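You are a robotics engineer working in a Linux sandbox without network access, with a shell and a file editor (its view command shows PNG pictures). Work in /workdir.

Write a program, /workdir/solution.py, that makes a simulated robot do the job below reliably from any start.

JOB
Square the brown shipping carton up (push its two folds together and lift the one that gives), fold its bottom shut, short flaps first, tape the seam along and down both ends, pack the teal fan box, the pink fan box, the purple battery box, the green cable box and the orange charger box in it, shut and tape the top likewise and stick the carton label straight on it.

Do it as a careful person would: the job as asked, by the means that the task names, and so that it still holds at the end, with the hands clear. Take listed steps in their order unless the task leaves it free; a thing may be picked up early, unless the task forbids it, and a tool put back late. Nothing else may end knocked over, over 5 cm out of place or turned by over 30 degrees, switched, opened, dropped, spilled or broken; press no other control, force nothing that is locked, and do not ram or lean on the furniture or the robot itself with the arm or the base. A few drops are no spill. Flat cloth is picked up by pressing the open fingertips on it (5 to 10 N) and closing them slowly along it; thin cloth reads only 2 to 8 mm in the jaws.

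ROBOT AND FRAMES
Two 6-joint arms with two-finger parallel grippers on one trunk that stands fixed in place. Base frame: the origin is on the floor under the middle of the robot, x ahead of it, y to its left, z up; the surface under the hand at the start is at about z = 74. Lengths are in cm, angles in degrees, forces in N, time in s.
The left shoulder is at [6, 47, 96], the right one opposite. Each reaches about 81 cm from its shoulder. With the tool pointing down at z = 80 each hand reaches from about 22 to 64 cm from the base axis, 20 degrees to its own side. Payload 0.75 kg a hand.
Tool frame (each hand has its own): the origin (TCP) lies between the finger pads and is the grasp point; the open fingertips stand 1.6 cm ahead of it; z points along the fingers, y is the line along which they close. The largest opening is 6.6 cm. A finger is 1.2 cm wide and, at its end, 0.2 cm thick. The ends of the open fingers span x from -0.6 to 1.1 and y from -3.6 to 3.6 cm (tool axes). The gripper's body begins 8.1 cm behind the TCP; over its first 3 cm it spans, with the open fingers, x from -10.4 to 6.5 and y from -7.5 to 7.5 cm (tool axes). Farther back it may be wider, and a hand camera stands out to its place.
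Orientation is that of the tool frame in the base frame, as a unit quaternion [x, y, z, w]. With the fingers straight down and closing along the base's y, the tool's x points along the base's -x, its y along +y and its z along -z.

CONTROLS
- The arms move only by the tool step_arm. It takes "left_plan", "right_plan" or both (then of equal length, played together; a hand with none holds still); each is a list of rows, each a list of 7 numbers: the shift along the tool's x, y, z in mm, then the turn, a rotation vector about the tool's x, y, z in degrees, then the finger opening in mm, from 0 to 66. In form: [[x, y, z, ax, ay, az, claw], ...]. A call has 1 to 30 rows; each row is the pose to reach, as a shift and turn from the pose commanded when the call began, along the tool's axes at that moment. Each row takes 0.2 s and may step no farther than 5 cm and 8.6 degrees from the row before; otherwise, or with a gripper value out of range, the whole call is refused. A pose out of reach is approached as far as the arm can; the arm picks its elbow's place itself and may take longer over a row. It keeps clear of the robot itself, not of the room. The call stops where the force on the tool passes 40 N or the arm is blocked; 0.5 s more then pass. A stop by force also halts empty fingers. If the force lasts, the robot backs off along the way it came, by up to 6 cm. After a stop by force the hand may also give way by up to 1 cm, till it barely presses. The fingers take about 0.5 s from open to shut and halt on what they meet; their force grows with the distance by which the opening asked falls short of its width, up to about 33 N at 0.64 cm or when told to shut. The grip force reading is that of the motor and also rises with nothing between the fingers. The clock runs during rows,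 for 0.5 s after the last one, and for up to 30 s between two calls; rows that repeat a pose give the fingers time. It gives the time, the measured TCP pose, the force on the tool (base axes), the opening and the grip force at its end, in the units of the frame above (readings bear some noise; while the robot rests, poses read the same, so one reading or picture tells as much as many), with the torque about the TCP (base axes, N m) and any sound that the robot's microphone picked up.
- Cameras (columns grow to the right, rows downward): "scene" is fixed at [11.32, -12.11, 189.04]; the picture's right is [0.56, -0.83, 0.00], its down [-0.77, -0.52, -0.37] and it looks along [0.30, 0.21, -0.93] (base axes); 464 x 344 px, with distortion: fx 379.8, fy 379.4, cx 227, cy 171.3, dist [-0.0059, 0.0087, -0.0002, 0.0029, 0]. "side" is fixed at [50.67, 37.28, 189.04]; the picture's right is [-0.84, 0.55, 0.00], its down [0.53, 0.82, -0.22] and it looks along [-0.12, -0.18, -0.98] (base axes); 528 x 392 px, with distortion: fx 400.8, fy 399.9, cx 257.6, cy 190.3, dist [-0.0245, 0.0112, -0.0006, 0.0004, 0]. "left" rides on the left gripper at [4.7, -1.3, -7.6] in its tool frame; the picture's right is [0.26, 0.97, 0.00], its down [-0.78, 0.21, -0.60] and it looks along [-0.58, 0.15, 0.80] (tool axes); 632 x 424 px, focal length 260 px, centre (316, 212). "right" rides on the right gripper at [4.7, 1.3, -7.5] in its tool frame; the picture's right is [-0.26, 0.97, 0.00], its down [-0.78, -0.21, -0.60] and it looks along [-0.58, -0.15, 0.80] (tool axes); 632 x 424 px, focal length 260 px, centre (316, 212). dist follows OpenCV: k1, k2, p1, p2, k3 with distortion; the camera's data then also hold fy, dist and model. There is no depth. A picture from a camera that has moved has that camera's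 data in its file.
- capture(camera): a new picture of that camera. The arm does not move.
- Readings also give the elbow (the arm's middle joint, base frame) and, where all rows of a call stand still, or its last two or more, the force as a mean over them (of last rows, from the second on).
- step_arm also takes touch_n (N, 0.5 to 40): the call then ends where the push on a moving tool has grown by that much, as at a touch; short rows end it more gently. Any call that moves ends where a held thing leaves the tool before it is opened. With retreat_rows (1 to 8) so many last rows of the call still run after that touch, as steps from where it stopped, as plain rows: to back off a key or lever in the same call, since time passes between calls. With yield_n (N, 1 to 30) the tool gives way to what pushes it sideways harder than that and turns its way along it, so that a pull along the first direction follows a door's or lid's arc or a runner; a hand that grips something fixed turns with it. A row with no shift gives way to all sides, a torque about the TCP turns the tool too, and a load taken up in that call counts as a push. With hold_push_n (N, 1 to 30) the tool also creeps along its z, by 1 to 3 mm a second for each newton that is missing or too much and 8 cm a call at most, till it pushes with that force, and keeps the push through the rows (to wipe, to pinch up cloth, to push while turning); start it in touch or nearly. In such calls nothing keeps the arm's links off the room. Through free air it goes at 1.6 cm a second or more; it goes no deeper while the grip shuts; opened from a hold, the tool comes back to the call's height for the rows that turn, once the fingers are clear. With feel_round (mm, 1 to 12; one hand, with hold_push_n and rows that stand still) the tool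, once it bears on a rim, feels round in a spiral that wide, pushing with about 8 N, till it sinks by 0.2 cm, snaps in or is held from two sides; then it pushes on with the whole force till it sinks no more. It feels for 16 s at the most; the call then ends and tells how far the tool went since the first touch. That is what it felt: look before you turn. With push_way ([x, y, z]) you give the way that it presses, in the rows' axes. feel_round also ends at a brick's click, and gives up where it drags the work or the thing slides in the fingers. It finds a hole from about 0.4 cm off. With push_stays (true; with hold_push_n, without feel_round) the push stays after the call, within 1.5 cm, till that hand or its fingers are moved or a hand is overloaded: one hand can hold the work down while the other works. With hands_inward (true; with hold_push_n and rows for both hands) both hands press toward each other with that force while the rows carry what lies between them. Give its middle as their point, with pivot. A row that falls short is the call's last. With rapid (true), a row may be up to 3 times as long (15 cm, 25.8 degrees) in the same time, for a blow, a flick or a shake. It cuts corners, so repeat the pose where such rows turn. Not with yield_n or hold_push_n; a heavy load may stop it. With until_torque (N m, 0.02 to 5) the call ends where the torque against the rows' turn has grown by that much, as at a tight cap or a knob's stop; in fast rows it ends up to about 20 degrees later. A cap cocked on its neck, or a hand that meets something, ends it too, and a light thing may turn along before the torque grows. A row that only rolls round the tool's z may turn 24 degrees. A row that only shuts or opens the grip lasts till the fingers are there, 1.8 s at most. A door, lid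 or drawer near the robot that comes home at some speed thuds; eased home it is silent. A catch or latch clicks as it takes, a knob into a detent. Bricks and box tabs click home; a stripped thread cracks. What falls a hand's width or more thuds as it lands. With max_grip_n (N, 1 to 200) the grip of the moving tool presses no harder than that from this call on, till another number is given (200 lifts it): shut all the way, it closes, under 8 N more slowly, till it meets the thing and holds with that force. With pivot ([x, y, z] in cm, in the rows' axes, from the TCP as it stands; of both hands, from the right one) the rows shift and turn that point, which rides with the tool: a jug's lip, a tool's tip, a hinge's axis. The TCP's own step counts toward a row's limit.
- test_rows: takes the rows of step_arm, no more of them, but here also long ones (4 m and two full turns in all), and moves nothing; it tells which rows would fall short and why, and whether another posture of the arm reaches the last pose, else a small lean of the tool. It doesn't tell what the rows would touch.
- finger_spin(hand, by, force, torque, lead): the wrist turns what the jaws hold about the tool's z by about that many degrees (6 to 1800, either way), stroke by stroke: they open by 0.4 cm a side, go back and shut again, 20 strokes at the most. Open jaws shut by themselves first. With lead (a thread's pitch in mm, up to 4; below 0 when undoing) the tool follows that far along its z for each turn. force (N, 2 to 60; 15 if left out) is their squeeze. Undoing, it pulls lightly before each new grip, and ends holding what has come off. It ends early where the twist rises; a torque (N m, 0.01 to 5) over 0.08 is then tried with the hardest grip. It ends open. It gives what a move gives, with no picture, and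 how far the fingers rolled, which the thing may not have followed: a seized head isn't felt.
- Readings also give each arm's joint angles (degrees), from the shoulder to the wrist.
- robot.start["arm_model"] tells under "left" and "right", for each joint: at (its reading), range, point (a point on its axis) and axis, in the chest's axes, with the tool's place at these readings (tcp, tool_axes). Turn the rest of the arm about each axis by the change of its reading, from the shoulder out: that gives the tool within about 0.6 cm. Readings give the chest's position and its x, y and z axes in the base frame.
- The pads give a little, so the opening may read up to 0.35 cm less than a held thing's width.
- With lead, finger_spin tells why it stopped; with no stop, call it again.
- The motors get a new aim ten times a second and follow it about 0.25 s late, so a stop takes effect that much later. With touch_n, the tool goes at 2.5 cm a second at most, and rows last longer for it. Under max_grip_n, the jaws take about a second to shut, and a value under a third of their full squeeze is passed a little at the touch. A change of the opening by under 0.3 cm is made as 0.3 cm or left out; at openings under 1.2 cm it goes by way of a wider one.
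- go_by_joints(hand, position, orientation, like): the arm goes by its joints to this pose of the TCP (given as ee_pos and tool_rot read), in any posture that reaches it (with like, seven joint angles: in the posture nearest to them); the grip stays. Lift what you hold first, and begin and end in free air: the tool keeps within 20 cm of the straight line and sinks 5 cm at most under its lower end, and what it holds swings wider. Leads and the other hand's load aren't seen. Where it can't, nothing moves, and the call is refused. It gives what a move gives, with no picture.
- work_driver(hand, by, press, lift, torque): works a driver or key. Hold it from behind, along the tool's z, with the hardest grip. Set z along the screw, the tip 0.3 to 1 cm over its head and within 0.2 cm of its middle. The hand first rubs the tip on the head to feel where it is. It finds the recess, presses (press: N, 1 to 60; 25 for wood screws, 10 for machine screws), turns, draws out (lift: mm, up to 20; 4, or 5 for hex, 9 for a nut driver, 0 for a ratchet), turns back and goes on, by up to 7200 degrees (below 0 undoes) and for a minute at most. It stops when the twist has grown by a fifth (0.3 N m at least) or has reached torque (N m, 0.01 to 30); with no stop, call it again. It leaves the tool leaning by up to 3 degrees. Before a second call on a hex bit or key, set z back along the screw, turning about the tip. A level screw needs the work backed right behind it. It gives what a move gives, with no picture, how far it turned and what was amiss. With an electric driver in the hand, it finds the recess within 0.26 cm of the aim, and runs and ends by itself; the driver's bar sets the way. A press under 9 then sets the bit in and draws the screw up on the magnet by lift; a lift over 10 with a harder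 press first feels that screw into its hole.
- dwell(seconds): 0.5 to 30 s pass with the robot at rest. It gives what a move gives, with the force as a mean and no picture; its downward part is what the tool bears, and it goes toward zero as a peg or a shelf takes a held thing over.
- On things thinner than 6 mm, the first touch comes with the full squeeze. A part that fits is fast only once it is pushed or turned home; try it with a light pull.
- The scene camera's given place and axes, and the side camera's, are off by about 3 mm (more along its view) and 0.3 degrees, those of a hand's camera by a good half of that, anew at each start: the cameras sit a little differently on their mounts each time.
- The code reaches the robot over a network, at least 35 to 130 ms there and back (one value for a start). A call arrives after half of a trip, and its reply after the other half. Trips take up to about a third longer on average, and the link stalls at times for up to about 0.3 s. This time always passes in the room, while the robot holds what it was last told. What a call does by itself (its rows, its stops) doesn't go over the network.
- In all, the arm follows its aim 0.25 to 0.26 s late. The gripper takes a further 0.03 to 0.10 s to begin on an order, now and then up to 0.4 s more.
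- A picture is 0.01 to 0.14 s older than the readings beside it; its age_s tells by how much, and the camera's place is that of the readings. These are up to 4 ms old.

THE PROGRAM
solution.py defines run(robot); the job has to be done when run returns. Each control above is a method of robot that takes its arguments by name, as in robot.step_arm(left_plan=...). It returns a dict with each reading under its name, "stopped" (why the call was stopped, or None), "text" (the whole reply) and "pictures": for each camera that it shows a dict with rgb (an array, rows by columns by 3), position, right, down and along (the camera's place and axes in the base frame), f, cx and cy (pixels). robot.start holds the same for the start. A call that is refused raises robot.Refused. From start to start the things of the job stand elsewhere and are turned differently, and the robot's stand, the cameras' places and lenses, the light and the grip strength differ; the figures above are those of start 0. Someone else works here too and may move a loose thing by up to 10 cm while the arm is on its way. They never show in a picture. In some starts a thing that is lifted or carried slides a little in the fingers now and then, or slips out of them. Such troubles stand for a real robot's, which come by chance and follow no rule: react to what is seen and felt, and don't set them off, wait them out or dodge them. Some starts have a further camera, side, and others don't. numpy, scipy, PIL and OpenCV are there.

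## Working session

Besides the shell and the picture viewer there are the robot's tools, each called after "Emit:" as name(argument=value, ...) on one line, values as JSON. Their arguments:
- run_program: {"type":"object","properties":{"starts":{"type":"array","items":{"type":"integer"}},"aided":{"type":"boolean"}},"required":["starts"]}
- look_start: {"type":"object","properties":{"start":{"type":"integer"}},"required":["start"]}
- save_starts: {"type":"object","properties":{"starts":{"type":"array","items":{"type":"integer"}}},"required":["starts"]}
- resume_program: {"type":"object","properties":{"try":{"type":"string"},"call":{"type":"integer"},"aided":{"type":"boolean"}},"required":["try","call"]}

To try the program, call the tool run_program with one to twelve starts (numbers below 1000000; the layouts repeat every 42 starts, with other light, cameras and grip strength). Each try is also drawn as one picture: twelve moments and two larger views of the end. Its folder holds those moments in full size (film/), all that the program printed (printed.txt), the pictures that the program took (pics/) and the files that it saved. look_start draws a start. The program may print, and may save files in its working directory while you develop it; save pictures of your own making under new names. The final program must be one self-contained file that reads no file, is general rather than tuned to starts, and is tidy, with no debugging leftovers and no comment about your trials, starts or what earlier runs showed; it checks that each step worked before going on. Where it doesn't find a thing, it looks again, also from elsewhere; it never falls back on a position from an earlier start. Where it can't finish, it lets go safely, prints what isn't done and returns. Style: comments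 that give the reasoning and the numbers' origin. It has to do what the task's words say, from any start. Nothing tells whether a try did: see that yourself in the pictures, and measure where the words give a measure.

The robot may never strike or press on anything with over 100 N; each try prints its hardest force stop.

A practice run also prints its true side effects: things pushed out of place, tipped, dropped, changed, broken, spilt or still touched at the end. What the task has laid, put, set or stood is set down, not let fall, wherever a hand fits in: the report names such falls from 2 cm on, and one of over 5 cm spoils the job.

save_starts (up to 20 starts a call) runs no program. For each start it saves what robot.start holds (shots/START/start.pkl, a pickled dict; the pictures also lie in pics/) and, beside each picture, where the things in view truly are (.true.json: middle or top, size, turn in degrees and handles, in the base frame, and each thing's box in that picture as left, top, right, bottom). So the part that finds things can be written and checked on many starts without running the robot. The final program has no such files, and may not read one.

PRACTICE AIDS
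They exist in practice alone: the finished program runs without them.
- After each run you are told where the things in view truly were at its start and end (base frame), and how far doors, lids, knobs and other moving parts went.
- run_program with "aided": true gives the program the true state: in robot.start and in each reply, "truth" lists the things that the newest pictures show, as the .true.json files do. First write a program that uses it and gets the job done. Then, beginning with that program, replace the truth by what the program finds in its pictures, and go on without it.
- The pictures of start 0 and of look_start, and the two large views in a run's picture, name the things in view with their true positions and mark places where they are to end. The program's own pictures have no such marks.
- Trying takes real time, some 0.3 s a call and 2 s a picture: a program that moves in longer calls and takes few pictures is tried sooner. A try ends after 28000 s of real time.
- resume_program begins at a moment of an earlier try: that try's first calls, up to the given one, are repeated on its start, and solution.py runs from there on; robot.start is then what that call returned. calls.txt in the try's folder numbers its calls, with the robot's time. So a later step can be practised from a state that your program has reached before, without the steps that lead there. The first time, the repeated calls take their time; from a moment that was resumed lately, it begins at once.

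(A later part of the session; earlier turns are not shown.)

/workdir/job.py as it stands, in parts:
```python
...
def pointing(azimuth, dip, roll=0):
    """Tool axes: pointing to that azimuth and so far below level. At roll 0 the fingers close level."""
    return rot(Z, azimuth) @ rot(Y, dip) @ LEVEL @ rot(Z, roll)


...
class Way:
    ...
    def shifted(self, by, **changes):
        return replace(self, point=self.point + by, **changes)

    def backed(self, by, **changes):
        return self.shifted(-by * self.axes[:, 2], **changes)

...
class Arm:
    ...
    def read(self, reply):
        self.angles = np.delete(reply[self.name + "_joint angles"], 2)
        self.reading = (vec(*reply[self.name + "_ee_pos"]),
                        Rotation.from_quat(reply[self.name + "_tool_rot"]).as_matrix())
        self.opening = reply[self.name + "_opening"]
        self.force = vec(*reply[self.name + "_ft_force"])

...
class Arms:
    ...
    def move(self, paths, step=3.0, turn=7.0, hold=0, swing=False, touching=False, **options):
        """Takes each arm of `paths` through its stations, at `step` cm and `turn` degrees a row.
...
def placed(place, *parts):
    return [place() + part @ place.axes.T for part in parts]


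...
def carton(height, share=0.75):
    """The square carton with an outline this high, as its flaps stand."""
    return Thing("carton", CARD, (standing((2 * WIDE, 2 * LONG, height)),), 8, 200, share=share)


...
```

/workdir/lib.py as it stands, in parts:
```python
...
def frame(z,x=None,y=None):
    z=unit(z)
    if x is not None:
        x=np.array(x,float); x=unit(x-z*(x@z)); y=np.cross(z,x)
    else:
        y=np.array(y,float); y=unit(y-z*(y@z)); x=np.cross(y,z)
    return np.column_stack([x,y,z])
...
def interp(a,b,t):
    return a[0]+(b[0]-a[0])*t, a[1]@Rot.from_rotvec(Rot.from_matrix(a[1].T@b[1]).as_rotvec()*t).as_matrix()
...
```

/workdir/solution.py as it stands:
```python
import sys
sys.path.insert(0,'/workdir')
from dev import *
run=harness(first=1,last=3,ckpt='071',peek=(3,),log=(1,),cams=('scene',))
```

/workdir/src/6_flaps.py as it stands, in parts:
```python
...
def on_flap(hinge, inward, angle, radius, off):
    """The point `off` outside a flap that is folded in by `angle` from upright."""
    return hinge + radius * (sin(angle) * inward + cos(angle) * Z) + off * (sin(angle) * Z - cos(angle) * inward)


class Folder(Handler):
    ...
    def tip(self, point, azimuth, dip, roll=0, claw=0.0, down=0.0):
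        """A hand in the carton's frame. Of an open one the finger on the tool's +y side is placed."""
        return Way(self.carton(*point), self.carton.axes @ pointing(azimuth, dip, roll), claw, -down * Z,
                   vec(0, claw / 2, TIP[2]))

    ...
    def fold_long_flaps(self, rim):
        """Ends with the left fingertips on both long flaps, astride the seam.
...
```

```bash
cd /workdir; cat src/4_bench.py src/5_carton.py
```

```text
# ---------------------------------------------------------------------------------------------
# The bench: what stands where
# ---------------------------------------------------------------------------------------------

def looking(target, axes, distance):
    """Has the target in the half of the hand camera's picture that the fingers leave free."""
    return Way(target, axes, OPEN, at=vec(4.7, 0, -7.6) + distance * vec(-sin(17), 0, cos(17)))


class Bench:
    """Finds the things and keeps their places."""

    def __init__(self, robot):
        self.arms = Arms(robot)
        self.eyes = Eyes(robot, self.arms)
        self.left, self.right = self.both = self.arms.both
        self.move = self.arms.move
        self.carton = self.angle = self.spot = self.gun = self.label = None
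        self.boxes = {}

    def lookout(self, arm, back=0):
        """High and to the side of the carton, looking at it and hiding little from the fixed cameras."""
        return looking(vec(37, 4, 80), pointing(-70 * arm.side, 62), 47 + back)

    def withdraw(self, *arms):
        self.move({arm: self.lookout(arm) for arm in arms}, step=4, turn=8, swing=True)

    def views(self, *arms):
        return self.eyes.room() + [self.eyes.hand(arm) for arm in arms]

    def sweep(self, arm):
        """Views of this arm's side of the table from above, for what the fixed cameras miss."""
        for x, y in ((33, 40), (50, 36), (42, 20)):
            self.move({arm: looking(vec(x, y * arm.side, TABLE), DOWN, 42)}, step=4, turn=8, swing=True)
            yield self.eyes.hand(arm)

    def seek(self, thing, arm, views, allowed=lambda points: True):
        """The thing's place, if need be after looking from elsewhere."""
        place = thing.search(views, allowed)
        if place is None:
            views = list(self.sweep(arm))
            place = thing.search(views + self.eyes.room(), allowed)
            self.withdraw(arm)
        if place is None:
            raise Trouble(f"the {thing.name} is nowhere to be seen")
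        return place

    def seek_box(self, colour, views):
        """The orange box is nearly the colour of the carton and of the leaflet's drawings; it is not sought there."""
        def allowed(points):
            beside = (np.abs(self.carton.local(points)[..., :2]) > self.footprint).any(-1)
            return (beside & (points[..., 1] > 8) & ((points[..., 0] < self.far) | (points[..., 1] > 28))
                    if colour == "orange" else points[..., 1] > -15)
        return self.seek(BOXES[colour], self.left, views, allowed)

    def seek_gun(self, views):
        return self.seek(GUN, self.right, views, lambda points: points[..., 1] < 5)

    def seek_label(self, views):
        return self.seek(LABEL, self.right, views, lambda points: points[..., 1] < -18)

    def survey(self):
        """Calibrates the arms, lines the fixed cameras up with them on the flat carton, and finds all things."""
        self.arms.zero()
        self.eyes.calibrate()
        self.withdraw(*self.both)
        views = self.views(*self.both)
        rough = self.seek(FLAT_CARTON, self.right, views)
        self.carton, self.footprint = FLAT_CARTON.refine(views[-2:], rough) or rough, (15, 22)
        self.eyes.line_up(views, CARD, placed(self.carton, *FLAT_CARTON.parts))
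        self.move({arm: looking(vec(41, 38 * arm.side, TABLE), DOWN, 45) for arm in self.both},
                  step=4, turn=8, swing=True)
        views += [self.eyes.hand(arm) for arm in self.both]
        self.measure_table(views)
        self.gun, self.label = self.seek_gun(views), self.seek_label(views)
        self.boxes = {colour: self.seek_box(colour, views) for colour in BOXES}
        self.withdraw(*self.both)

    def measure_table(self, views):
        """The table's near edge, and the foot of the leaflet behind the carton."""
        grid = table_grid(0)
        green = np.max([view.sample(view.mask("table"), grid) for view in views[-2:]], axis=0)
        self.near = grid[np.argmax(green.mean(1) > 0.1), 0, 0]
        steepest = min(views[:len(self.eyes.fixed)], key=lambda view: view.axes[2, 2])
        paper = cv2.blur(steepest.sample(steepest.mask("white"), grid), (9, 3)) > 0.6
        paper &= (grid[..., 0] > 45) & (np.abs(grid[..., 1] - 5) < 20)
        self.far = grid[paper, 0].min(initial=76)

    def gap(self, points):
        """How far each point is from the loose things and the leaflet."""
        blocks = [*gun_blocks(self.gun), feeder_block(self.label),
                  *(Block(place, SIZES[colour]) for colour, place in self.boxes.items())]
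        return np.min([self.far - points[..., 0], *(b.gap(points) for b in blocks)], axis=0)

    def roomiest(self, places, points, margin, cost):
        """Of these places the cheapest at which the points keep their margin, or come nearest to it."""
        turns = {yaw: points @ rot(Z, yaw).T for yaw in {place.yaw for place in places}}
        lack = np.maximum(margin - self.gap(np.array([turns[p.yaw] + (p.x, p.y, TABLE) for p in places])), 0).max(1)
        best = np.argmin(20 * lack + [cost(place) for place in places])
        print('roomiest', places[best], lack[best])
        return places[best]

    def find_carton(self, thing, *arms, spread=(3, 3, 10)):
        """Looks where the carton was left, then as far around as someone may have moved it."""
        for attempt in range(3):
            views = self.views(*arms)
            place = thing.refine(views, self.carton, spread)
            if place is None or place.distance(self.carton) > 3:
                place = thing.refine(views, thing.refine(views, self.carton, (12, 12, 30)) or self.carton, spread)
            if place:
                self.carton = replace(place, yaw=self.carton.yaw + wrap(place.yaw - self.carton.yaw, 180))
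                return views
            if arms:
                self.move({arm: self.lookout(arm, 3 + 3 * attempt) for arm in arms}, swing=True)
        raise Trouble("the carton does not look as it should by now")


# ---------------------------------------------------------------------------------------------
# Squaring, turning and tumbling the carton
# ---------------------------------------------------------------------------------------------

FLAT_HALF = 21.4  # from the flat carton's middle to a fold


def finger(side):
    """The end of one open finger, in the tool's axes."""
    return vec(0, side * OPEN / 2, 1.6)


class Handler(Bench):

    def make_room(self):
        """Slides the flat carton under two fingertips to where the hands fit in beside its folds."""
        hands = np.array([(x, side * (FLAT_HALF + out), z) for x in (-1.5, 0, 1.5)
                          for side, out, z in ((1, 1.4, 0), (1, 3.4, 3), (1, 5.6, 6.4), (-1, 1.4, 0), (-1, 3.6, 5.6))])
        rim = np.array([(x, y, 0.5) for x in np.linspace(-14.2, 14.2, 13) for y in np.linspace(-FLAT_HALF, FLAT_HALF, 19)
                        if abs(x) > 14 or abs(y) > 21])

        def cost(place):
            effort = 0.3 * place.distance(now) + 0.02 * abs(place.yaw - now.yaw) + (4 + 3 * attempt) * (place != now)
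            reach = max(place.x - 45, 0) + 2 * max(max(self.near + 11, 33) - place.x, 0)
            return effort + reach + 0.5 * max(abs(place.yaw) - 7, 0)

        def tip(arm, place, height, push=0 * Z):
            return Way(place(0, 13 * arm.side, height), DOWN, 0, push)

        for attempt in range(3):
            now = self.carton
            goal = self.roomiest([Place(now.x + dx, now.y + dy, now.yaw * share) for dx in range(-12, 9)
                                  for dy in np.arange(-9, 9.1, 0.5) for share in (0, 0.25, 0.5, 0.75, 1)],
                                 np.r_[hands, rim], 0.4, cost)
            if goal == now:
                return
            self.move({arm: tip(arm, now, 12) for arm in self.both}, swing=True)
            self.move({arm: tip(arm, now, 3) for arm in self.both})
            # The table's friction, about half the push, is added along the way.
            drag = {arm: 2.5 * unit(tip(arm, goal, 0).point - tip(arm, now, 0).point) - 5 * Z for arm in self.both}
            self.move({arm: [tip(arm, now, 1, -5 * Z), tip(arm, goal, 1, drag[arm]), tip(arm, goal, 1),
                             tip(arm, goal, 4), tip(arm, goal, 12)] for arm in self.both}, step=1)
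            self.withdraw(*self.both)
            self.carton = goal
            self.find_carton(FLAT_CARTON, *self.both, spread=(6, 6, 15))

    def on_edge(self, floor, angle, push=(0, 0), off=(0, 0)):
        """The open right hand astride the tube's upper edge: one pad beside it, one fingertip on top.

        `floor` is the wall that lies on the table; `push` and `off` are inward and upward.
        """
        tilt = np.interp(angle, (10, 30), (18, 24))
        depth = OPEN * sin(tilt)
        return Way(floor(*upper_edge(-1, angle) + (0, off[0] + depth * sin(tilt), off[1] - depth)),
                   floor.axes @ rot(X, tilt) @ DOWN, OPEN, floor.axes @ vec(0, *push), finger(-1))

    def at_fold(self, floor, angle, push, off=0.0, height=0.0):
        """The left fingers as a stop at the fold that stays down, leaning clear of the rising wall."""
        return Way(floor(0, LONG - 0.1 + off, height + np.interp(angle, (10, 40), (0, 0.5))),
                   floor.axes @ rot(X, -max(19, angle - 50)) @ DOWN, 0, floor.axes @ vec(0, -push, -push / 8))

    def prise(self, force):
        """Pushes the folds together and lifts the right one; tells whether the carton gave.

        Flat, it is close to a dead centre: it opens only if the long walls take the push, so the
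        left fingers lean until their tip meets the lower layer and the right ones bear on the upper.
        """
        floor = self.carton.moved(0, FLAT_HALF - LONG + BOARD)

        def go(*stations, **how):
            self.move({self.left: [self.at_fold(floor, *station) for station in stations],
                       self.right: [Way(floor(*upper_edge(-1, angle) + (0, 0.3 - off, height - 1.3)),
                                        floor.axes @ rot(X, 3 + 0.5 * angle) @ DOWN, 0, floor.axes @ Y * push)
                                    for angle, push, off, height in stations]}, **how)

        go((2, 0, 1, 12), swing=True)
        go((2, 0, 1, 3))
        self.arms.settle(*self.both)
        go((2, 0, 1, -0.1), (2, 2, 0, -0.1), (2, 8, 0, 0), (2, force, 0, 0), (8, force, 0, 0), step=0.6, hold=2)
        go((12, 18, 0, 0), (17, 14, 0, 0), (25, 10, 0, 0), (45, 6, 0, 0), step=0.8)
        # Opened to 45 degrees, the folds are 2.8 cm closer than those of a carton lifted flat.
        opened = np.linalg.norm(self.left.here().point - self.right.here().point) < 2 * FLAT_HALF - 1.6
        if opened:
            go((62, 5, 0, 0), (45, 2, 0, 0), (30, 0, 0, 0), (15, 0, 1.3, 0), step=1.5, touching=True)
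            self.move({self.right: self.right.way.shifted(7 * Z)})
            self.carton = floor
        else:
            go((25, 6, 0, 0), (2, 6, 0, 0), (2, 0, 1, 0), (2, 0, 1, 12), step=1.5)
            self.withdraw(*self.both)
        return opened

    def open_up(self, sagged):
        """Raises the tube against the left fingers, sliding it along to give them room, and holds it."""
        floor = self.carton
        for height, swing in ((9, True), (-0.2, False)):
            self.move({self.left: self.at_fold(floor, sagged, 0, 0.8, height),
                       self.right: self.on_edge(floor, sagged, off=(-1, height))}, step=2, swing=swing, touching=not swing)
        slide = np.clip(floor.y - 3, 0, 16.5)
        stations = [(floor.moved(0, np.interp(angle, (max(sagged, 25), 80), (0, -slide))), angle, 5)
                    for angle in np.linspace(sagged, 80, 6)]
        self.move({self.left: [self.at_fold(*station) for station in stations],
                   self.right: [self.on_edge(at, angle, (push, 0), (0, 0.3)) for at, angle, push in stations]},
                  step=1, turn=4)
        self.carton = stations[-1][0]
        self.move({self.right: self.on_edge(self.carton, 80, (3, -8))})
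        aside = self.at_fold(self.carton, 80, 0, 3, 3)
        self.move({self.left: [self.at_fold(self.carton, 80, 0, 1.5, 1.5), aside, aside.shifted(19 * Z)]})

    def overbend(self, start):
        """The left fingertips lean the tube over to the folds' limit of 135 degrees and let the card set.

        Held there for some seconds, it springs back by just the 45 degrees to square.
        """
        def on_top(angle, push=0.0, height=0.0):
            return Way(self.carton(*upper_edge(1, angle) + (0, -5, height)), self.carton.axes @ DOWN, 0, -push * Z)

        self.move({self.left: on_top(start, 0, 4)}, swing=True)
        self.move({self.left: on_top(start, 7)}, step=1)
        if self.right.way.push.any():
            self.move({self.right: [self.on_edge(self.carton, start, off=off) for off in ((-1, 1), (-5, 7))]})
        self.move({self.left: [on_top(a, np.interp(a, (100, 125), (7, 2))) for a in np.linspace(start, 137, 8)]}, step=1)
        self.arms.wait(6)
        self.move({self.left: [*(on_top(a, 2) for a in np.linspace(135, 93, 6)), on_top(93, 0, 1), on_top(93, 0, 6)]}, step=1)
        self.withdraw(*self.both)

    def find_tube(self):
        views = self.views(*self.both)
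        numbers = self.carton.x, self.carton.y, self.carton.yaw, 80
        for spread in ((8, 8, 15, 70), (2, 2, 5, 10)):
            numbers = fit(views, CARD, tube, numbers, spread)
        self.carton, self.angle = Place(*numbers[:3]), numbers[3]
        print('tube', np.round(numbers, 1))

    def square(self):
        for force in (22, 26, 28, 28):
            self.find_carton(FLAT_CARTON, *self.both)
            self.make_room()
            if self.prise(force):
                break
        else:
            raise Trouble("the flat carton does not open")
        self.angle = 11
        for _ in range(4):
            if self.angle < 65:
                self.open_up(self.angle)
            self.overbend(80 if self.angle < 65 else self.angle)
            self.find_tube()
            if abs(self.angle - 90) < 9:
                return
        raise Trouble("the carton does not stay square")

    def on_flap_edge(self, arm, place, foot, pitch, height, claw, back=0.0, angle=90):
        """A hand at the short flap that faces the robot while the carton lies; at a pitch of 90 it stands.

        `foot` is how far the carton reaches from its walls' middle to the end that it will stand on.
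        The hands are nearly level and high on the flaps: so they pass over the robot's base plate
        at first, and are still within reach at the end.
        """
        frame, skew = place.axes @ rot(Y, pitch), rot(X, angle - 90)
        middle = place(0, 0, WIDE * cos(pitch) + foot * sin(pitch) + height)
        point = vec(2.6 - WALL / 2 - FLAP, arm.side * (LONG - BOARD / 2), -WIDE) + skew @ Z * (WIDE + 6.6)
        return Way(middle + frame @ point, frame @ skew @ pointing(0, 4), claw, at=TCP).backed(back)

    def choose_spot(self, foot):
        """Where the standing carton is worked on: well on the table, in reach and with room to turn it."""
        def cost(place):
            beyond = self.right.solve(self.on_flap_edge(self.right, place, foot, 90, 0.5, 0)) is None
            return 0.3 * abs(place.y - 4) + 0.4 * place.x + 6 * max(self.near + 10.2 - place.x, 0) + 100 * beyond

        self.spot = self.roomiest([Place(x, y) for x in np.arange(34, 45, 0.5) for y in np.arange(-4, 14, 0.5)],
                                  np.r_[disc(16.2, (0, 0, 0.5)), disc(17.5, (0, 0, 6))], 0.5, cost)

    def stand_up(self, foot):
        """Pinches the short flaps of the lying carton and tips it, near side up, onto the spot."""
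        start = self.carton

        def go(*stations, **how):
            self.move({arm: [self.on_flap_edge(arm, place, foot, *rest) for place, *rest in stations]
                       for arm in self.both}, **how)

        go((start, 0, 8, 5, 6, self.angle), swing=True)
        go((start, 0, 0, 5, 6, self.angle))
        go((start, 0, 0, 5, 0, self.angle), step=1.5)
        self.arms.grip(0, *self.both)
        go((start, 0, 1.5, 0), *((start.toward(self.spot, pitch / 90), pitch, np.interp(pitch, (75, 90), (1.5, 0.4)), 0)
                                 for pitch in range(10, 91, 10)), step=2, turn=6)
        go((self.spot, 90, -0.3, 0), step=0.4, hold=2, touching=True)
        self.arms.grip(4, *self.both)
        self.move({arm: [replace(arm.way.shifted(vec(-4, 0, 0.5)), axes=pointing(0, 80)),
                         replace(arm.way.shifted(vec(-6, 0, 6)), axes=pointing(0, 65))] for arm in self.both}, step=2)
        self.withdraw(*self.both)
        self.carton = self.spot

    def stand_on_head(self):
        self.choose_spot(WALL / 2 + FLAP)
        self.stand_up(WALL / 2 + FLAP)
        self.find_carton(carton(WALL + 2 * FLAP, 0.4), *self.both)
```

```bash
cd /workdir; cat src/6_flaps.py src/9_run.py dev.py go.sh out.sh build.sh
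```

```text
# ---------------------------------------------------------------------------------------------
# Folding the flaps
# ---------------------------------------------------------------------------------------------

def on_flap(hinge, inward, angle, radius, off):
    """The point `off` outside a flap that is folded in by `angle` from upright."""
    return hinge + radius * (sin(angle) * inward + cos(angle) * Z) + off * (sin(angle) * Z - cos(angle) * inward)


class Folder(Handler):
    """`rim` is the height of the long flaps' folds; those of the short ones lie a card's thickness lower."""

    def tip(self, point, azimuth, dip, roll=0, claw=0.0, down=0.0):
        """A hand in the carton's frame. Of an open one the finger on the tool's +y side is placed."""
        return Way(self.carton(*point), self.carton.axes @ pointing(azimuth, dip, roll), claw, -down * Z,
                   vec(0, claw / 2, TIP[2]))

    def crease_short_flaps(self, rim):
        """Folds both in at once, so that the pushes cancel, and holds them past level to set."""
        def station(arm, angle, radius=6.5, off=0.5):
            point = on_flap(vec(0, arm.side * (LONG - BOARD), rim - BOARD), -arm.side * Y, angle, radius, off)
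            return self.tip(point, -90 * arm.side, 56)

        self.move({arm: station(arm, 0, 13, 3.5) for arm in self.both}, swing=True)
        self.move({arm: [station(arm, 0, 7, 3.5), *(station(arm, a) for a in np.linspace(0, 106, 10))]
                   for arm in self.both}, step=1.5, touching=True)
        self.arms.wait(4)
        self.move({arm: [station(arm, 90, 6, 1), station(arm, 90, 4.5, 6)] for arm in self.both}, step=2)

    def fold_long_flaps(self, rim):
        """Ends with the left fingertips on both long flaps, astride the seam.

        The short flaps spring up by some 25 degrees and would jam the long ones. So each hand holds
        one down, and the left hand's free finger folds the near long flap over them.
        """
        left, right = self.both

        def on_short(height, down=0.0):
            return self.tip((4, 4.5 - LONG, rim + height), 90, 30, down=down)

        def astride(x, height, roll, claw=OPEN, deep=4.2, down=0.0):
            return self.tip((x, LONG - BOARD - deep, rim + height), -90, 30, -roll, claw, down)

        self.move({right: [on_short(7), on_short(7), on_short(5)],
                   left: [astride(-6, 9, 0, 0, -3), astride(-6, 7, 0, deep=-3), astride(-6, 4.5, 0, deep=2)]})
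        # The fingers also bear on the end walls' rims; that holds the light carton in its place.
        self.move({right: [on_short(-0.8), on_short(-1.1, 10)], left: [astride(-6, -0.8, 0), astride(-6, -1.1, 0, down=10)]},
                  step=1.2, hold=1)
        self.move({left: [astride(x, height, roll, claw, down=10) for x, height, roll, claw in (
            (-6, -0.9, 30, OPEN), (-6, -0.6, 60, OPEN), (-5, -0.4, 85, OPEN), (-1, -0.4, 85, OPEN),
            (-1, -0.4, 85, 5.8), (-1, -0.4, 85, 5), (-1, -0.4, 85, 4.2))]}, step=0.8, turn=6)
        self.move({left: [astride(x, height, roll, claw, down=10) for x, height, roll, claw in (
            (0, -0.4, 70, 4.2), (1, -0.4, 50, 4.6), (1.8, -0.4, 30, 5.4), (2.5, 0, 10, 6), (2.5, 0.3, 0, 6))]},
            step=0.6, turn=6)
        on_near = self.tip((-3.8, -7, rim + BOARD), 45, 62)
        self.move({right: [on_short(3), self.tip((1, -9, rim + 4), 90, 62), on_near.shifted(4 * Z),
                           replace(on_near, push=-10 * Z)]}, step=1.5)
        self.move({left: [astride(2.5, 2, 0), astride(2.5, 7, 0, deep=-3)]}, step=2)

        def behind(angle, y, radius=7.0, down=0.0):
            return self.tip(on_flap(vec(WIDE - BOARD, y, rim), -X, angle, radius, 0.5), -90, 48, claw=OPEN, down=down)

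        self.move({left: [behind(30, 18, 9), behind(-20, 17), behind(-20, 7)]}, step=2)
        self.move({left: [*(behind(a, 7, np.interp(a, (50, 90), (7, 5.8))) for a in range(-10, 81, 15)),
                          behind(90, 7, 5.7, 12)]}, step=1.2)
        self.move({right: [on_near.shifted(2 * Z), on_near.shifted(3 * Z).backed(9)]}, step=2)


class Job(Folder):

    def shut_bottom(self):
        self.crease_short_flaps(19.05)
        self.fold_long_flaps(19.05)

    def steps(self):
        return [("finding the things", self.survey),
                ("squaring the carton", self.square),
                ("standing it bottom up", self.stand_on_head),
                ("folding the bottom shut", self.shut_bottom)]
"""development harness: logging, checkpoints, peeks"""
import sys,pickle,glob,os,time,traceback,inspect
sys.path.insert(0,'/workdir')
import job
from job import *
from PIL import Image,ImageDraw
np.set_printoptions(precision=1,suppress=True,linewidth=200)
import builtins
def print(*a,**k):
    with open('log.txt','a') as fh: builtins.print(*a,file=fh,**k)
job.print=print
class Proxy:
    def __init__(s,robot,n=0): s._r=robot; s.n=n; s.start=robot.start; s.last=robot.start; s.truth=robot.start.get('truth',[]); s.Refused=robot.Refused; s.clock=0; s.pics=[]
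    def __getattr__(s,k):
        if k.startswith('_'): raise AttributeError(k)
        f=getattr(s._r,k)
        def call(**kw):
            r=f(**kw); s.n+=1; s.truth=r.get('truth',s.truth); s.clock=r.get('clock',s.clock)
            if k!='capture':
                s.last=r
                odd={a:str(b)[:70] for a,b in r.items() if any(w in a for w in('reach','stopped in','heard','left the','slid'))}
                if odd: print('   !',s.n,odd)
            return r
        return call
    def __getstate__(s): return {'n':s.n}
def f(v,n=1): return ' '.join(f'{x:.{n}f}' for x in v)
def state(truth,names=()):
    out=[]
    for t in truth:
        n=t['name'].replace('brown shipping carton','').strip()
        if 'now' in t:
            if abs(t['now'])>0.5: out.append(''.join(w[0] for w in n.split())+f"{t['now']:.0f}")
        elif n=='': out.append(f"C[{f(t['centre'])}]{t['yaw']:.0f}/{t['tilt']}")
        elif any(w in n for w in names): out.append(f"{n.split()[0]}[{f(t.get('centre',t.get('top')))}]{t['yaw']:.0f}/{t.get('tilt')}")
    return ' '.join(sorted(out))
def harness(first=0,last=99,ckpt=None,peek=(),log=(),cams=None,names=(),custom=None,size=30,every=lambda w:True):
    def run(robot):
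        P=Proxy(robot)
        if ckpt:
            J=pickle.load(open(glob.glob(f'/workdir/runs/{ckpt}*/ck{first}.pkl')[0],'rb')); P.n=J.arms.robot.n
            J.arms.robot=J.eyes.robot=P
        else: J=Job(P)
        cur=[first]; shots=[]; move=Arms.move; grip=Arms.grip
        def note(arms,where):
            if cur[0] not in log and cur[0] not in peek or not every(where): return
            if cur[0] in peek:
                for c in cams or J.eyes.fixed:
                    v=View(P.capture(camera=c)['pictures'][c],1)
                    if c in J.eyes.fixed and J.carton:
                        px,d=v.project(J.carton(0,0,12)[None]); r=size*v.focal[0]/d[0]; u,w=px[0]
                        im=Image.fromarray(v.rgb).crop((u-r,w-r*.8,u+r,w+r*.8)).resize((300,240),Image.BICUBIC)
                    else: im=Image.fromarray(v.rgb).resize((300,240))
                    ImageDraw.Draw(im).text((2,2),f'{P.n} {where}',fill=(255,255,0)); shots.append(im)
            print(f'#{P.n} {where}',*[f"{a.name[0].upper()} e[{f(a.here(a.way.at).point-a.way.point)}] F[{f(a.force,0)}] o{a.opening:.1f}" for a in arms],'|',state(P.truth,names))
        def caller():
            fr=inspect.stack()[2]; return f'{fr.function}:{fr.lineno}'
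        def moved(self,paths,*a,**k):
            w=caller()
            try: move(self,paths,*a,**k)
            finally:
                if not w.startswith(('withdraw','settle')): note(list(paths),w)
        def gripped(self,claw,*arms,**k): w=caller(); grip(self,claw,*arms,**k); note(arms,w)
        Arms.move=moved; Arms.grip=gripped; J.move=J.arms.move
        hand,room=Eyes.hand,Eyes.room; views=[]
        def keep(v): views.append((cur[0],P.n,{k:x for k,x in vars(v).items() if k not in('masks','sums')},P.truth))
        def hand2(self,arm): v=hand(self,arm); keep(v); return v
        def room2(self): V=room(self); [keep(v) for v in V]; return V
        Eyes.hand,Eyes.room=hand2,room2
        try:
            if custom: custom(J,P)
            for i,(name,step) in enumerate(J.steps()):
                if i<first or i>last or custom: continue
                cur[0]=i; t=time.process_time(); step()
                c=J.carton; print(f'== {i} {name}: call {P.n} t={P.clock:.0f} cpu={time.process_time()-t:.0f} carton {c.x:.1f} {c.y:.1f} {c.yaw:.0f} |',state(P.truth,names))
                mv=J.move; J.move=None; pickle.dump(J,open(f'ck{i+1}.pkl','wb')); J.move=mv
        except Exception as e:
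            print('FAILED in',cur[0],'call',P.n,repr(e),[f'{t.name}:{t.lineno}' for t in traceback.extract_tb(e.__traceback__)[1:] if t.name not in('moved','gripped')])
        finally:
            Arms.move,Arms.grip,Eyes.hand,Eyes.room=move,grip,hand,room
            pickle.dump(views,open('views.pkl','wb'))
            for k in range(0,len(shots),24):
                S=shots[k:k+24]; W=Image.new('RGB',(300*min(6,len(S)),240*-(-len(S)//6)))
                for j,im in enumerate(S): W.paste(im,(j%6*300,j//6*240))
                W.save(f'peek{k//24}.png')
    return run
def load_views(run):
    out=[]
    for step,n,d,T in pickle.load(open(glob.glob(f'/workdir/runs/{run}*/views.pkl')[0],'rb')):
        v=View.__new__(View); v.__dict__.update(d,masks={},sums={},step=step,n=n,truth=T); out.append(v)
    return out
#!/bin/bash
# go.sh "harness args"
cd /workdir; ./build.sh && printf "import sys\nsys.path.insert(0,'/workdir')\nfrom dev import *\nrun=harness($1)\n" > solution.py
#!/bin/bash
cd /workdir; n=${1:-$(ls runs | tail -1 | cut -d_ -f1)}
for d in runs/${n}*; do echo "--- $d"; cut -c1-${W:-200} $d/log.txt | grep -E "${G:-.}" | tail -${N:-60}; done
#!/bin/bash
cd /workdir; cat src/[0-9]_*.py > job.py; python3 -c "import job"
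```

```bash
cd /workdir; wc -l exp.py; grep -n "^def \|^    def \|^class " exp.py; sed -n '/^def shut_long3/,/^def [a-z]/p' exp.py
```

```text
310 exp.py
2:def gun_pose(roller,phi,head=90,ug=-8.5):
7:def take_gun(b,g=None):
17:    def arc(a): return p+G@vec(L-L*np.cos(np.radians(a)),0,L*np.sin(np.radians(a)))
22:def clamp_pose(h,mid,yaw,phi,half,beta=40):
27:def tumble(b,centre,yaw,grip,to,yaw2,rise,phi0=-40,name='tu'):
34:    def at(c,yw,a,f=7,half=12.8):
53:def flap_pose(h,centre,yaw,pitch,skew=0,back=0,tilt=25,up=4.5,deep=2.5):
59:def low(pitch):
63:def on_flap(hinge,n,th,r,gap=0.45):
65:def tip_pose(tip,R): return tip-TIP*R[:,2],R
66:def lean(toward,deg,R=DOWN):
69:def straddle(h,c,yaw,roll,deep=4.5,up=0.0,d=0.0,el=45,side=1):
75:def stand(b,centre,yaw,sk,to):
88:def rim(b):
91:def jaw_on(h,c,yaw,side,outer,roll,claw=66,deep=4.5,el=45):
97:def prefold(b,c,yaw,to=115):
103:def is_dry(b): return 'Dry' in str(type(b.r))
104:def shut_long(b,c,yaw,peek=lambda n:None):
124:def fork(h,c,yaw,side,d,up,psi,claw=66,deep=4.0,el=45):
134:def press(b,h,pose,f,at=None):
138:def overfold(b,c,yaw,to=172,r=6.5):
146:def long_both(b,c,yaw,peek):
149:    def P(h,a,y=0,r=6):
153:def shut_long2(b,c,yaw,peek,refind=None):
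166:    def P(h,sd,a,y=5,r=6): return (*tip_pose(on_flap(c+C@vec(sd*9.15,-SIDE[h]*y,0),-sd*C@X,a,r,0.9),R[h]),0)
172:def aim(az,el,roll=0):
176:def prong(R,k,tip,claw):
179:def shut_long3(b,c,yaw,peek,refind=None):
195:    def P(a,y,r=6.7,az=-90): return prong(aim(yaw+az,48),1,on_flap(at(9.15,y,0),-C@X,a,r,0.9),66)
199:def gun_push(b,roller,phi,F,head=90,h='right'):
202:def roller_of(b,h='right',ug=-8.5):
204:def true_gun(b):
213:def gun_note(b):
216:def put_gun(b,g):
224:def wall_pose(h,c,yaw,n,t,z,out=0,el=62,claw=0):
229:def turn90(b,c,yaw,n,t,z,to,by=90):
231:    def pose(h,cc,yw,out,up=0,f=0):
242:def flip(b,c,yaw,to,peek):
243:    def pose(h,cc,yw,z,th,out=0,f=0):
259:def carton(b):
262:def turn(b,c,yaw,corner,z,to,by,f=6):
266:    def pose(h,cc,yw,out,up=0,f=0):
276:def carton(b):
280:def stroke(b,c,az,half,top,to,az2,f=7):
283:    def pose(h,cc,a,out,up=0,f=0):
293:def lay_over(b,c,yaw,to,peek):
295:    def pose(h,cc,yw,z,th,out=0,f=0):
def shut_long3(b,c,yaw,peek,refind=None):
    C=rot(Z,yaw); at=lambda x,y,z:c+C@vec(x,y,z)
    A=lambda up:(*tip_pose(at(4,-12.7+4.5,up),aim(yaw+90,30)),0)
    I=lambda d,up,psi,claw=66,deep=4.2:prong(aim(yaw-90,30,-psi),1,at(d-9,12.5-deep,up),claw)
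    b.move(right=[A(9),A(9),A(6)],left=[(I(4.5,12,0,deep=-4)[0],None,0),I(4.5,8,0,deep=-3),I(4.5,5,0,deep=2)])
    b.move(right=press(b,'right',A(-2),9),left=press(b,'left',I(4.5,-1.5,0),8),step=1.2,hold=1); peek('b')
    b.move(left=[press(b,'left',I(np.interp(a,[0,30,85],[4.5,5,8]),-1.5,a),8) for a in (15,30,45,60,75,85)],turn=5); peek('c')
    b.move(left=[press(b,'left',I(8,-1.5,85,k),8) for k in (58,50,42)],turn=5,hold=1); peek('d')
    e=(b.pose('left')[0]-b.cmd['left'][0])[2]-0.7
    J=lambda d,psi,claw,ex=0:press(b,'left',I(d,-1.5+e-ex,psi,claw),8)
    b.move(left=[J(8,85,42),J(9,70,42),J(10,50,46),J(10.8,30,54)],turn=5,step=0.6); peek('e')
    b.move(left=[J(11.5,10,60),J(11.5,0,60,1.5)],turn=5,step=0.6,hold=1); peek('f')
    N=lambda w:tip_pose(at(5.3-9.15,-7,w),aim(yaw+45,62))
    b.move(right=[A(3),tip_pose(at(1,-9,4),aim(yaw+90,62)),N(4),press(b,'right',N(-0.5),14)],step=1.5,hold=1); peek('g')
    p,Q=b.pose('left'); b.move(left=[(p+Z*2,Q,66),(p+Z*3-Q[:,2]*8,Q,66)],step=1.5)
    if refind: c,yaw=refind(); C=rot(Z,yaw)
    def P(a,y,r=6.7,az=-90): return prong(aim(yaw+az,48),1,on_flap(at(9.15,y,0),-C@X,a,r,0.9),66)
    b.move(left=[P(30,18,9),P(-20,17,7),P(-20,4,7)]); peek('h')
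    b.move(left=[P(a,4,np.interp(a,[50,90],[7,6])) for a in range(-10,91,10)]+[press(b,'left',P(100,4,5.8),10)],step=1.2); peek('i')
    p,Q=b.pose('right'); b.move(right=[(p+Z*2,Q),(p+Z*5-Q[:,2]*9,Q,66)],step=1.5); peek('j')
def gun_push(b,roller,phi,F,head=90,h='right'):
```

```bash
cd /workdir; G='.' N=40 ./out.sh 076; ls runs/076_start13
```

```text
--- runs/076_start13
#35 go:904 L e[-0.0 -0.0 0.1] F[1 -1 1] o0.0 R e[0.1 0.0 -0.0] F[-0 0 2] o0.0 | bw170 lw10 rw10
#36 prise:918 R e[0.0 -0.1 -0.5] F[2 0 -3] o0.0 | bw170 lw10 rw10
#37 open_up:929 L e[-0.3 0.0 0.2] F[0 0 -3] o0.0 R e[-0.1 -0.1 0.1] F[-2 -3 1] o6.6 | bw170 lw10 rw10
#38 open_up:929 L e[0.0 0.0 0.0] F[-10 6 16] o0.0 R e[0.1 0.1 0.3] F[1 2 2] o6.6 | bw170 lw10 rw10
#39 open_up:934 L e[-0.0 0.4 -0.5] F[-3 9 -0] o0.0 R e[0.1 0.0 0.2] F[1 -5 -2] o6.6 | bw103 lw77 rw77
#40 open_up:938 R e[0.3 -0.1 -0.1] F[-0 -5 5] o6.6 | bw101 lw79 rw79
#41 open_up:940 L e[-0.0 0.3 -0.3] F[1 -0 -2] o0.0 | bw101 lw79 rw79
#42 overbend:950 L e[-0.2 -0.1 -0.4] F[-3 4 -1] o0.0 | bw101 lw79 rw79
#43 overbend:951 L e[0.2 0.0 -0.3] F[-0 -1 8] o0.0 | bw101 lw79 rw79
#44 overbend:953 R e[-0.0 -0.0 -0.1] F[0 1 -3] o6.6 | bw102 lw78 rw78
#45 overbend:954 L e[0.3 -0.3 0.3] F[4 -2 -0] o0.0 | bw160 lw20 rw20
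#47 overbend:956 L e[0.2 -0.2 -0.1] F[0 0 -2] o0.0 | bw160 lw20 rw20
tube [33.5  6.6  4.6 19.2]
#53 open_up:929 L e[-0.2 0.1 -0.1] F[0 -0 2] o0.0 R e[0.0 -0.1 -0.0] F[0 0 2] o6.6 | C[33.4 6.9 74.2]-85/0 bw160 lw20 rw20
#54 open_up:929 L e[0.2 -0.3 0.0] F[-2 0 2] o0.0 R e[-0.1 -0.0 0.1] F[0 -1 3] o6.6 | C[33.4 6.9 74.2]-85/0 bw161 lw19 rw19
#55 open_up:934 L e[0.4 -0.3 0.1] F[-0 7 2] o0.0 R e[0.1 -0.3 -0.1] F[-2 -9 -0] o6.6 | C[34.2 3.2 74.4]-85/1 bw100 lw80 rw80
#56 open_up:938 R e[0.2 -0.3 -0.2] F[-1 -6 15] o6.6 | C[34.2 3.1 74.2]-85/0 bw99 lw81 rw81
#57 open_up:940 L e[-0.2 0.0 -0.1] F[-0 -1 -2] o0.0 | C[34.2 3.1 74.2]-85/0 bw99 lw81 rw81
#58 overbend:950 L e[0.0 0.0 -0.1] F[-4 5 -2] o0.0 | C[34.2 3.1 74.2]-85/0 bw99 lw81 rw81
#59 overbend:951 L e[-0.0 -0.0 -0.2] F[-1 -2 13] o0.0 | C[34.2 3.2 74.2]-85/0 bw99 lw81 rw81
#60 overbend:953 R e[-0.2 -0.1 -0.2] F[1 0 -2] o6.6 | C[34.2 3.2 74.2]-85/0 bw100 lw80 rw80
#61 overbend:954 L e[0.2 -0.1 0.2] F[4 -3 -0] o0.0 | C[33.8 3.4 74.5]-87/1 bw46 lw134 rw134
#63 overbend:956 L e[0.2 -0.1 -0.3] F[-1 -0 -3] o0.0 | C[33.9 3.2 74.2]-87/0 bw89 lw91 rw91
tube [33.7  3.   2.3 90. ]
== 1 squaring the carton: call 68 t=125 cpu=1 carton 33.7 3.0 2 | C[33.9 3.2 74.2]-87/0 bw90 lw90 rw90
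roomiest Place(x=np.float64(34.0), y=np.float64(4.0), yaw=0.0) 0.0
== 2 standing it bottom up: call 81 t=148 cpu=0 carton 34.0 4.0 0 | C[24.9 3.9 88.1]-89/90 fbf-1 lbf-1 lw91 rbf-1 rw91
#83 crease_short_flaps:1056 L e[-0.1 0.4 -0.3] F[-2 2 -2] o0.0 R e[0.3 -0.3 -0.4] F[-3 -3 -2] o0.0 | C[24.9 3.9 88.1]-89/90 bw89 fbf-1 lbf-1 lw91 rbf-1 rw91
#85 crease_short_flaps:1057 L e[0.5 -0.4 0.1] F[1 -2 4] o0.0 R e[0.4 0.0 0.5] F[0 1 5] o0.0 | C[24.9 3.9 88.1]-89/90 bw89 fbf-1 lbf107 lw91 rbf103 rw91
#88 crease_short_flaps:1060 L e[0.1 -0.1 -0.5] F[0 -0 -2] o0.0 R e[-0.0 -0.0 -0.5] F[1 1 -2] o0.0 | C[24.9 3.9 88.1]-89/90 bw89 fbf-1 lbf63 lw91 rbf60 rw91
#90 fold_long_flaps:1076 R e[0.2 0.1 0.4] F[0 1 3] o0.0 L e[-0.1 -0.1 -0.0] F[-2 3 -0] o6.6 | C[24.9 3.9 88.1]-89/90 bw89 fbf-1 lbf63 lw91 rbf60 rw91
#92 fold_long_flaps:1079 R e[0.0 0.0 0.2] F[-1 2 18] o0.0 L e[0.2 -0.2 0.3] F[-0 2 16] o6.6 | C[24.9 3.8 88.1]-89/90 bw89 fbf-1 lbf110 lw91 rbf110 rw91
#94 fold_long_flaps:1081 L e[-1.2 -1.1 0.1] F[-3 -6 10] o4.2 | C[26.2 3.6 88.1]-92/90 bw88 fbf56 lbf95 lw92 rbf110 rw92
#96 fold_long_flaps:1084 L e[-1.3 -0.9 0.0] F[-4 -2 12] o6.1 | C[27.8 4.1 88.0]-96/90 bw88 fbf27 lbf99 lw92 rbf110 rw92
#98 fold_long_flaps:1088 R e[0.4 -0.7 -0.7] F[1 -2 13] o0.0 | C[27.5 8.6 88.1]-117/90 bw91 fbf26 lbf96 lw89 rbf99 rw89
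#100 fold_long_flaps:1090 L e[0.3 0.0 0.6] F[3 -1 -1] o6.6 | C[27.3 8.7 88.1]-117/90 bw91 fbf26 lbf86 lw89 rbf100 rw89
#102 fold_long_flaps:1095 L e[-0.3 -0.0 -0.7] F[-5 3 -1] o6.6 | C[27.3 8.7 88.1]-117/90 bw91 fbf26 lbf86 lw89 rbf100 rw89
#104 fold_long_flaps:1096 L e[1.4 0.2 1.3] F[6 -5 23] o6.2 | C[20.4 8.9 87.6]-105/83 bbf-11 bw92 fbf70 lbf89 lw88 rbf120 rtf2 rw88
#106 fold_long_flaps:1098 R e[-0.1 -0.2 -0.2] F[-1 1 -4] o0.0 | C[20.3 8.9 87.7]-104/86 bbf-12 bw92 fbf72 lbf90 ltf-1 lw88 rbf96 rw88
== 3 folding the bottom shut: call 106 t=189 cpu=0 carton 34.0 4.0 0 | C[20.3 8.9 87.7]-104/86 bbf-12 bw92 fbf72 lbf90 ltf-1 lw88 rbf96 rw88
calls.txt
ck2.pkl
ck3.pkl
ck4.pkl
film
film.png
log.txt
peek0.png
pics
printed.txt
solution.py
views.pkl
```

```bash
cd /workdir; python3 - <<'E'
s=open('src/6_flaps.py').read()
a=s.index('    def tip(self'); b=s.index('    def crease_short_flaps')
s=s[:a]+'''    def tip(self, point, azimuth, dip, roll=0, claw=0.0, down=0.0):
        """A hand in the carton's frame. Of an open one the finger farther from the robot is placed."""
        return Way(self.carton(*point), self.carton.axes @ pointing(azimuth, dip, roll), claw, -down * Z,
                   vec(0, -np.sign(azimuth) * claw / 2, TIP[2]))

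'''+s[b:]
a=s.index('    def fold_long_flaps')
s=s[:a]+'''    def fold_long_flaps(self, rim):
        """Ends with the left fingertips on both long flaps, astride the seam.

        The short flaps spring up by 30 degrees or more and would jam the long ones. So each hand holds
        one down, and the right hand's free finger folds the near long flap over them.
        """
        left, right = self.both

        def on_short(height, down=0.0):
            return self.tip((4, LONG - 4.5, rim + height), -90, 30, down=down)

        def astride(x, height, roll, claw=OPEN, deep=3.8, down=0.0):
            return self.tip((x, deep + BOARD - LONG, rim + height), 90, 30, roll, claw, down)

        self.move({left: on_short(9), right: astride(-6, 11, 0, 0, -3)}, swing=True)
        self.move({left: [on_short(7), on_short(5)], right: [astride(-6, 7, 0, deep=-3), astride(-6, 4.5, 0, deep=2)]})
        # The left fingers also bear on the end wall's rim; that holds the light carton in its place.
        self.move({left: [on_short(-0.8), on_short(-1.1, 14)], right: [astride(-6, -0.2, 0), astride(-6, -0.3, 0, down=3)]},
                  step=1.2, hold=1)
        self.move({right: [astride(x, height, roll, claw, down=3) for x, height, roll, claw in (
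            (-5.5, -0.2, 30, OPEN), (-5, 0, 55, OPEN), (-4, 0.1, 75, OPEN), (-2, 0.1, 80, 6), (-1, 0.1, 80, 5.2),
            (-0.5, 0.1, 75, 4.6))]}, step=0.8, turn=6)
        self.move({right: [astride(x, height, roll, claw, down=3) for x, height, roll, claw in (
            (0.5, 0.1, 60, 4.6), (1.5, 0.1, 45, 4.6), (2, 0.2, 25, 4.6), (2, 0.9, 0, 4.6))]}, step=0.6, turn=6)
        on_near = self.tip((-3.6, -7.5, rim + BOARD), 90, 45, down=12)
        self.move({right: [astride(0, 1, 0, 3, down=3), astride(-2.5, 1, 0, 0, down=3), replace(on_near, push=-3 * Z), on_near]},
                  step=1)
        self.move({left: [on_short(2), self.tip((4, LONG + 3, rim + 8), -90, 40)]}, step=2)

        def behind(angle, y, radius=7.0, down=0.0):
            return self.tip(on_flap(vec(WIDE - BOARD, y, rim), -X, angle, radius, 0.5), -90, 48, claw=OPEN, down=down)

        self.move({left: [behind(30, 18, 9), behind(-20, 17), behind(-20, 7)]}, step=2)
        self.move({left: [*(behind(a, 7, np.interp(a, (50, 90), (7, 5.8))) for a in range(-10, 81, 15)),
                          behind(90, 7, 5.7, 12)]}, step=1.2)
        self.move({right: [on_near.shifted(2 * Z, push=0 * Z), on_near.shifted(3 * Z, push=0 * Z).backed(9)]}, step=2)
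'''
open('src/6_flaps.py','w').write(s)
E
./go.sh "3,3,ckpt='076',peek=(3,)"
```

```text
(no output)
```

Emit:
resume_program(try="076_start13", call=81, aided=true)

```text
start 13: the program ran to its end; ended at 185 s after 37 calls; force stops 1, the hardest at 44 N; side effects: set carton back bottom is still touched; set carton front bottom is still touched; set carton right bottom is still touched; picture: runs/077_start13/film.png
truly, at the start (base frame, cm): brown shipping carton middle [31.7, 21.4, 74.2], turned -85.0 degrees; teal fan box middle [54.3, 35.9, 77.3], turned 176.0 degrees; brown shipping carton inside top [27.3, 21.0, 83.3], turned -85.0 degrees; pink fan box middle [52.5, 50.7, 77.3], turned -108.0 degrees; purple battery box middle [24.6, 47.3, 75.2], turned 79.0 degrees; green cable box middle [35.6, 38.8, 75.2], turned -166.0 degrees; orange charger box middle [32.9, 48.0, 75.7], turned -128.0 degrees; carton label middle [59.6, -34.6, 81.5], turned -96.0 degrees; brown shipping carton back wall middle [33.1, 3.4, 75.2], turned to 178.0 degrees (shut 90.0, open 0.0); brown shipping carton back bottom flap middle [23.5, 2.7, 75.2], turned to 0.0 degrees (shut 90.0, open 0.0); brown shipping carton right wall middle [33.4, -0.1, 74.5], turned to 2.0 degrees (shut 90.0, open 0.0); brown shipping carton right bottom flap middle [24.2, -0.8, 74.5], turned to -0.0 degrees (shut 90.0, open 0.0); brown shipping carton back top flap middle [42.7, 4.2, 75.2], turned to 0.0 degrees (shut 90.0, open 0.0); brown shipping carton right top flap middle [42.6, 0.7, 74.5], turned to -0.0 degrees (shut 90.0, open 0.0); brown shipping carton front bottom flap middle [22.1, 20.6, 74.2], turned to 0.0 degrees (shut 90.0, open 0.0); brown shipping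 carton left wall middle [31.4, 24.9, 74.9], turned to 2.0 degrees (shut 90.0, open 0.0)
truly, at the end (base frame, cm): brown shipping carton middle [26.9, 4.9, 88.1], turned -77.0 degrees; teal fan box middle [54.6, 35.8, 77.3], turned 177.0 degrees; pink fan box middle [52.5, 50.7, 77.3], turned -108.0 degrees; purple battery box middle [24.6, 47.3, 75.2], turned 79.0 degrees; green cable box middle [35.6, 38.8, 75.2], turned -166.0 degrees; orange charger box middle [32.9, 48.0, 75.7], turned -128.0 degrees; carton label middle [59.6, -34.6, 81.5], turned -96.0 degrees; brown shipping carton left bottom flap middle [33.5, 15.0, 95.2], turned to 65.4 degrees (shut 90.0, open 0.0); brown shipping carton back bottom flap middle [44.1, 8.6, 98.7], turned to 2.6 degrees (shut 90.0, open 0.0); brown shipping carton front bottom flap middle [26.4, 4.7, 97.7], turned to 0.2 degrees (shut 90.0, open 0.0); brown shipping carton right bottom flap middle [37.6, -1.7, 95.5], turned to 60.3 degrees (shut 90.0, open 0.0); brown shipping carton right wall middle [38.8, -5.5, 88.6], turned to 89.0 degrees (shut 90.0, open 0.0); brown shipping carton left wall middle [33.0, 19.2, 88.6], turned to 89.0 degrees (shut 90.0, open 0.0); brown shipping carton back wall middle [44.8, 8.8, 89.1], turned to 91.0 degrees (shut 90.0, open 0.0); brown shipping carton front top flap middle [26.8, 4.8, 78.5], turned to -8.2 degrees (shut 90.0, open 0.0); brown shipping carton right top flap middle [39.3, -5.4, 79.4], turned to 0.0 degrees (shut 90.0, open 0.0)
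truly, parts that move: brown shipping carton back wall turns from 90 (shut) to 0 (open) degrees: 178 at the start, 45 to 178 on the way, 91 at the end; brown shipping carton back bottom flap turns from 90 (shut) to 0 (open) degrees: 0 at the start, -1.4 to 2.7 on the way, 2.6 at the end; brown shipping carton right wall turns from 90 (shut) to 0 (open) degrees: 2 at the start, 2 to 135 on the way, 89 at the end; brown shipping carton right bottom flap turns from 90 (shut) to 0 (open) degrees: -0 at the start, -1.2 to 103.8 on the way, 60.3 at the end; brown shipping carton back top flap turns from 90 (shut) to 0 (open) degrees: 0 at the start, 0 to 10.2 on the way, 10.2 at the end; brown shipping carton right top flap turns from 90 (shut) to 0 (open) degrees: -0 at the start, -0 to -0 on the way, 0 at the end; brown shipping carton front bottom flap turns from 90 (shut) to 0 (open) degrees: 0 at the start, -0.9 to 37.1 on the way, 0.2 at the end; brown shipping carton left wall turns from 90 (shut) to 0 (open) degrees: 2 at the start, 2 to 135 on the way, 89 at the end
```

```bash
cd /workdir; ./out.sh
```

```text
--- runs/077_start13
#84 crease_short_flaps:1056 L e[-0.0 0.2 -0.4] F[-3 1 -2] o0.0 R e[0.2 -0.3 -0.5] F[-3 -2 -2] o0.0 | C[25.1 3.8 88.1]-88/90 bw90 fbf-1 lbf-1 lw90 rbf-1 rw90
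#87 crease_short_flaps:1057 L e[0.4 -0.3 0.2] F[1 -3 5] o0.0 R e[0.4 0.1 0.5] F[1 1 6] o0.0 | C[25.1 3.9 88.1]-89/90 bw90 fbf-1 lbf106 lw90 rbf102 rw90
#91 crease_short_flaps:1060 L e[-0.0 -0.0 -0.4] F[0 -0 -2] o0.0 R e[-0.0 0.0 -0.5] F[2 1 -2] o0.0 | C[25.1 3.9 88.1]-89/90 bw90 fbf-1 lbf62 lw90 rbf60 rw90
#94 fold_long_flaps:1076 L e[0.1 0.0 0.1] F[0 0 1] o0.0 R e[0.1 0.1 0.6] F[3 2 1] o0.0 | C[25.1 3.9 88.1]-89/90 bw90 fbf-1 lbf62 lw90 rbf60 rw90
#97 fold_long_flaps:1077 L e[0.2 -0.0 0.1] F[1 -1 2] o0.0 R e[-0.1 -0.2 -0.1] F[-0 -3 0] o6.6 | C[25.1 3.9 88.1]-89/90 bw90 fbf-1 lbf62 lw90 rbf60 rw90
#100 fold_long_flaps:1079 L e[-0.1 -0.1 0.4] F[-1 0 23] o0.0 R e[0.2 0.0 0.1] F[0 1 6] o6.6 | C[25.1 4.0 88.1]-89/90 bw90 fbf-1 lbf110 lw90 rbf101 rw90
#103 fold_long_flaps:1081 R e[-1.9 1.2 0.1] F[-7 1 7] o4.7 | C[26.7 3.9 88.1]-83/90 bw92 fbf36 lbf110 lw88 rbf96 rw88
#106 fold_long_flaps:1084 R e[-2.0 1.7 1.7] F[-4 7 13] o4.7 | C[26.8 3.9 88.1]-83/90 bbf-1 bw92 fbf37 lbf110 lw88 rbf84 rw88
#109 fold_long_flaps:1087 R e[-0.5 0.3 1.6] F[-5 -13 32] o0.4 | C[28.3 4.2 88.0]-80/90 bbf-1 btf10 bw92 lbf109 lw88 rbf60 rw88
#112 fold_long_flaps:1089 L e[-0.3 -0.1 -0.3] F[0 -0 -3] o0.0 | C[28.6 4.2 88.0]-80/90 bbf-1 bw91 ftf-11 lbf66 lw89 rbf60 rw89
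#115 fold_long_flaps:1094 L e[0.7 0.9 0.0] F[-3 4 -0] o6.6 | C[28.7 4.2 88.0]-80/89 bw93 ftf-12 lbf66 lw87 rbf60 rw87
   ! 116 {'stopped in row 11 (right hand)': 'the force on the tool passed its limit at 44 N (the readings are from '}
#118 fold_long_flaps:1095 L e[0.0 0.0 0.0] F[-3 2 -2] o6.6 | C[26.9 4.9 88.1]-77/87 bbf3 bw91 ftf-8 lbf65 lw89 rbf60 rw89
FAILED in 3 call 118 Trouble('the arm was stopped: stopped in row 11 (right hand): the force on the tool passed its limit at 44 N (the readings are from after the stop); the commanded pose is now the 
```

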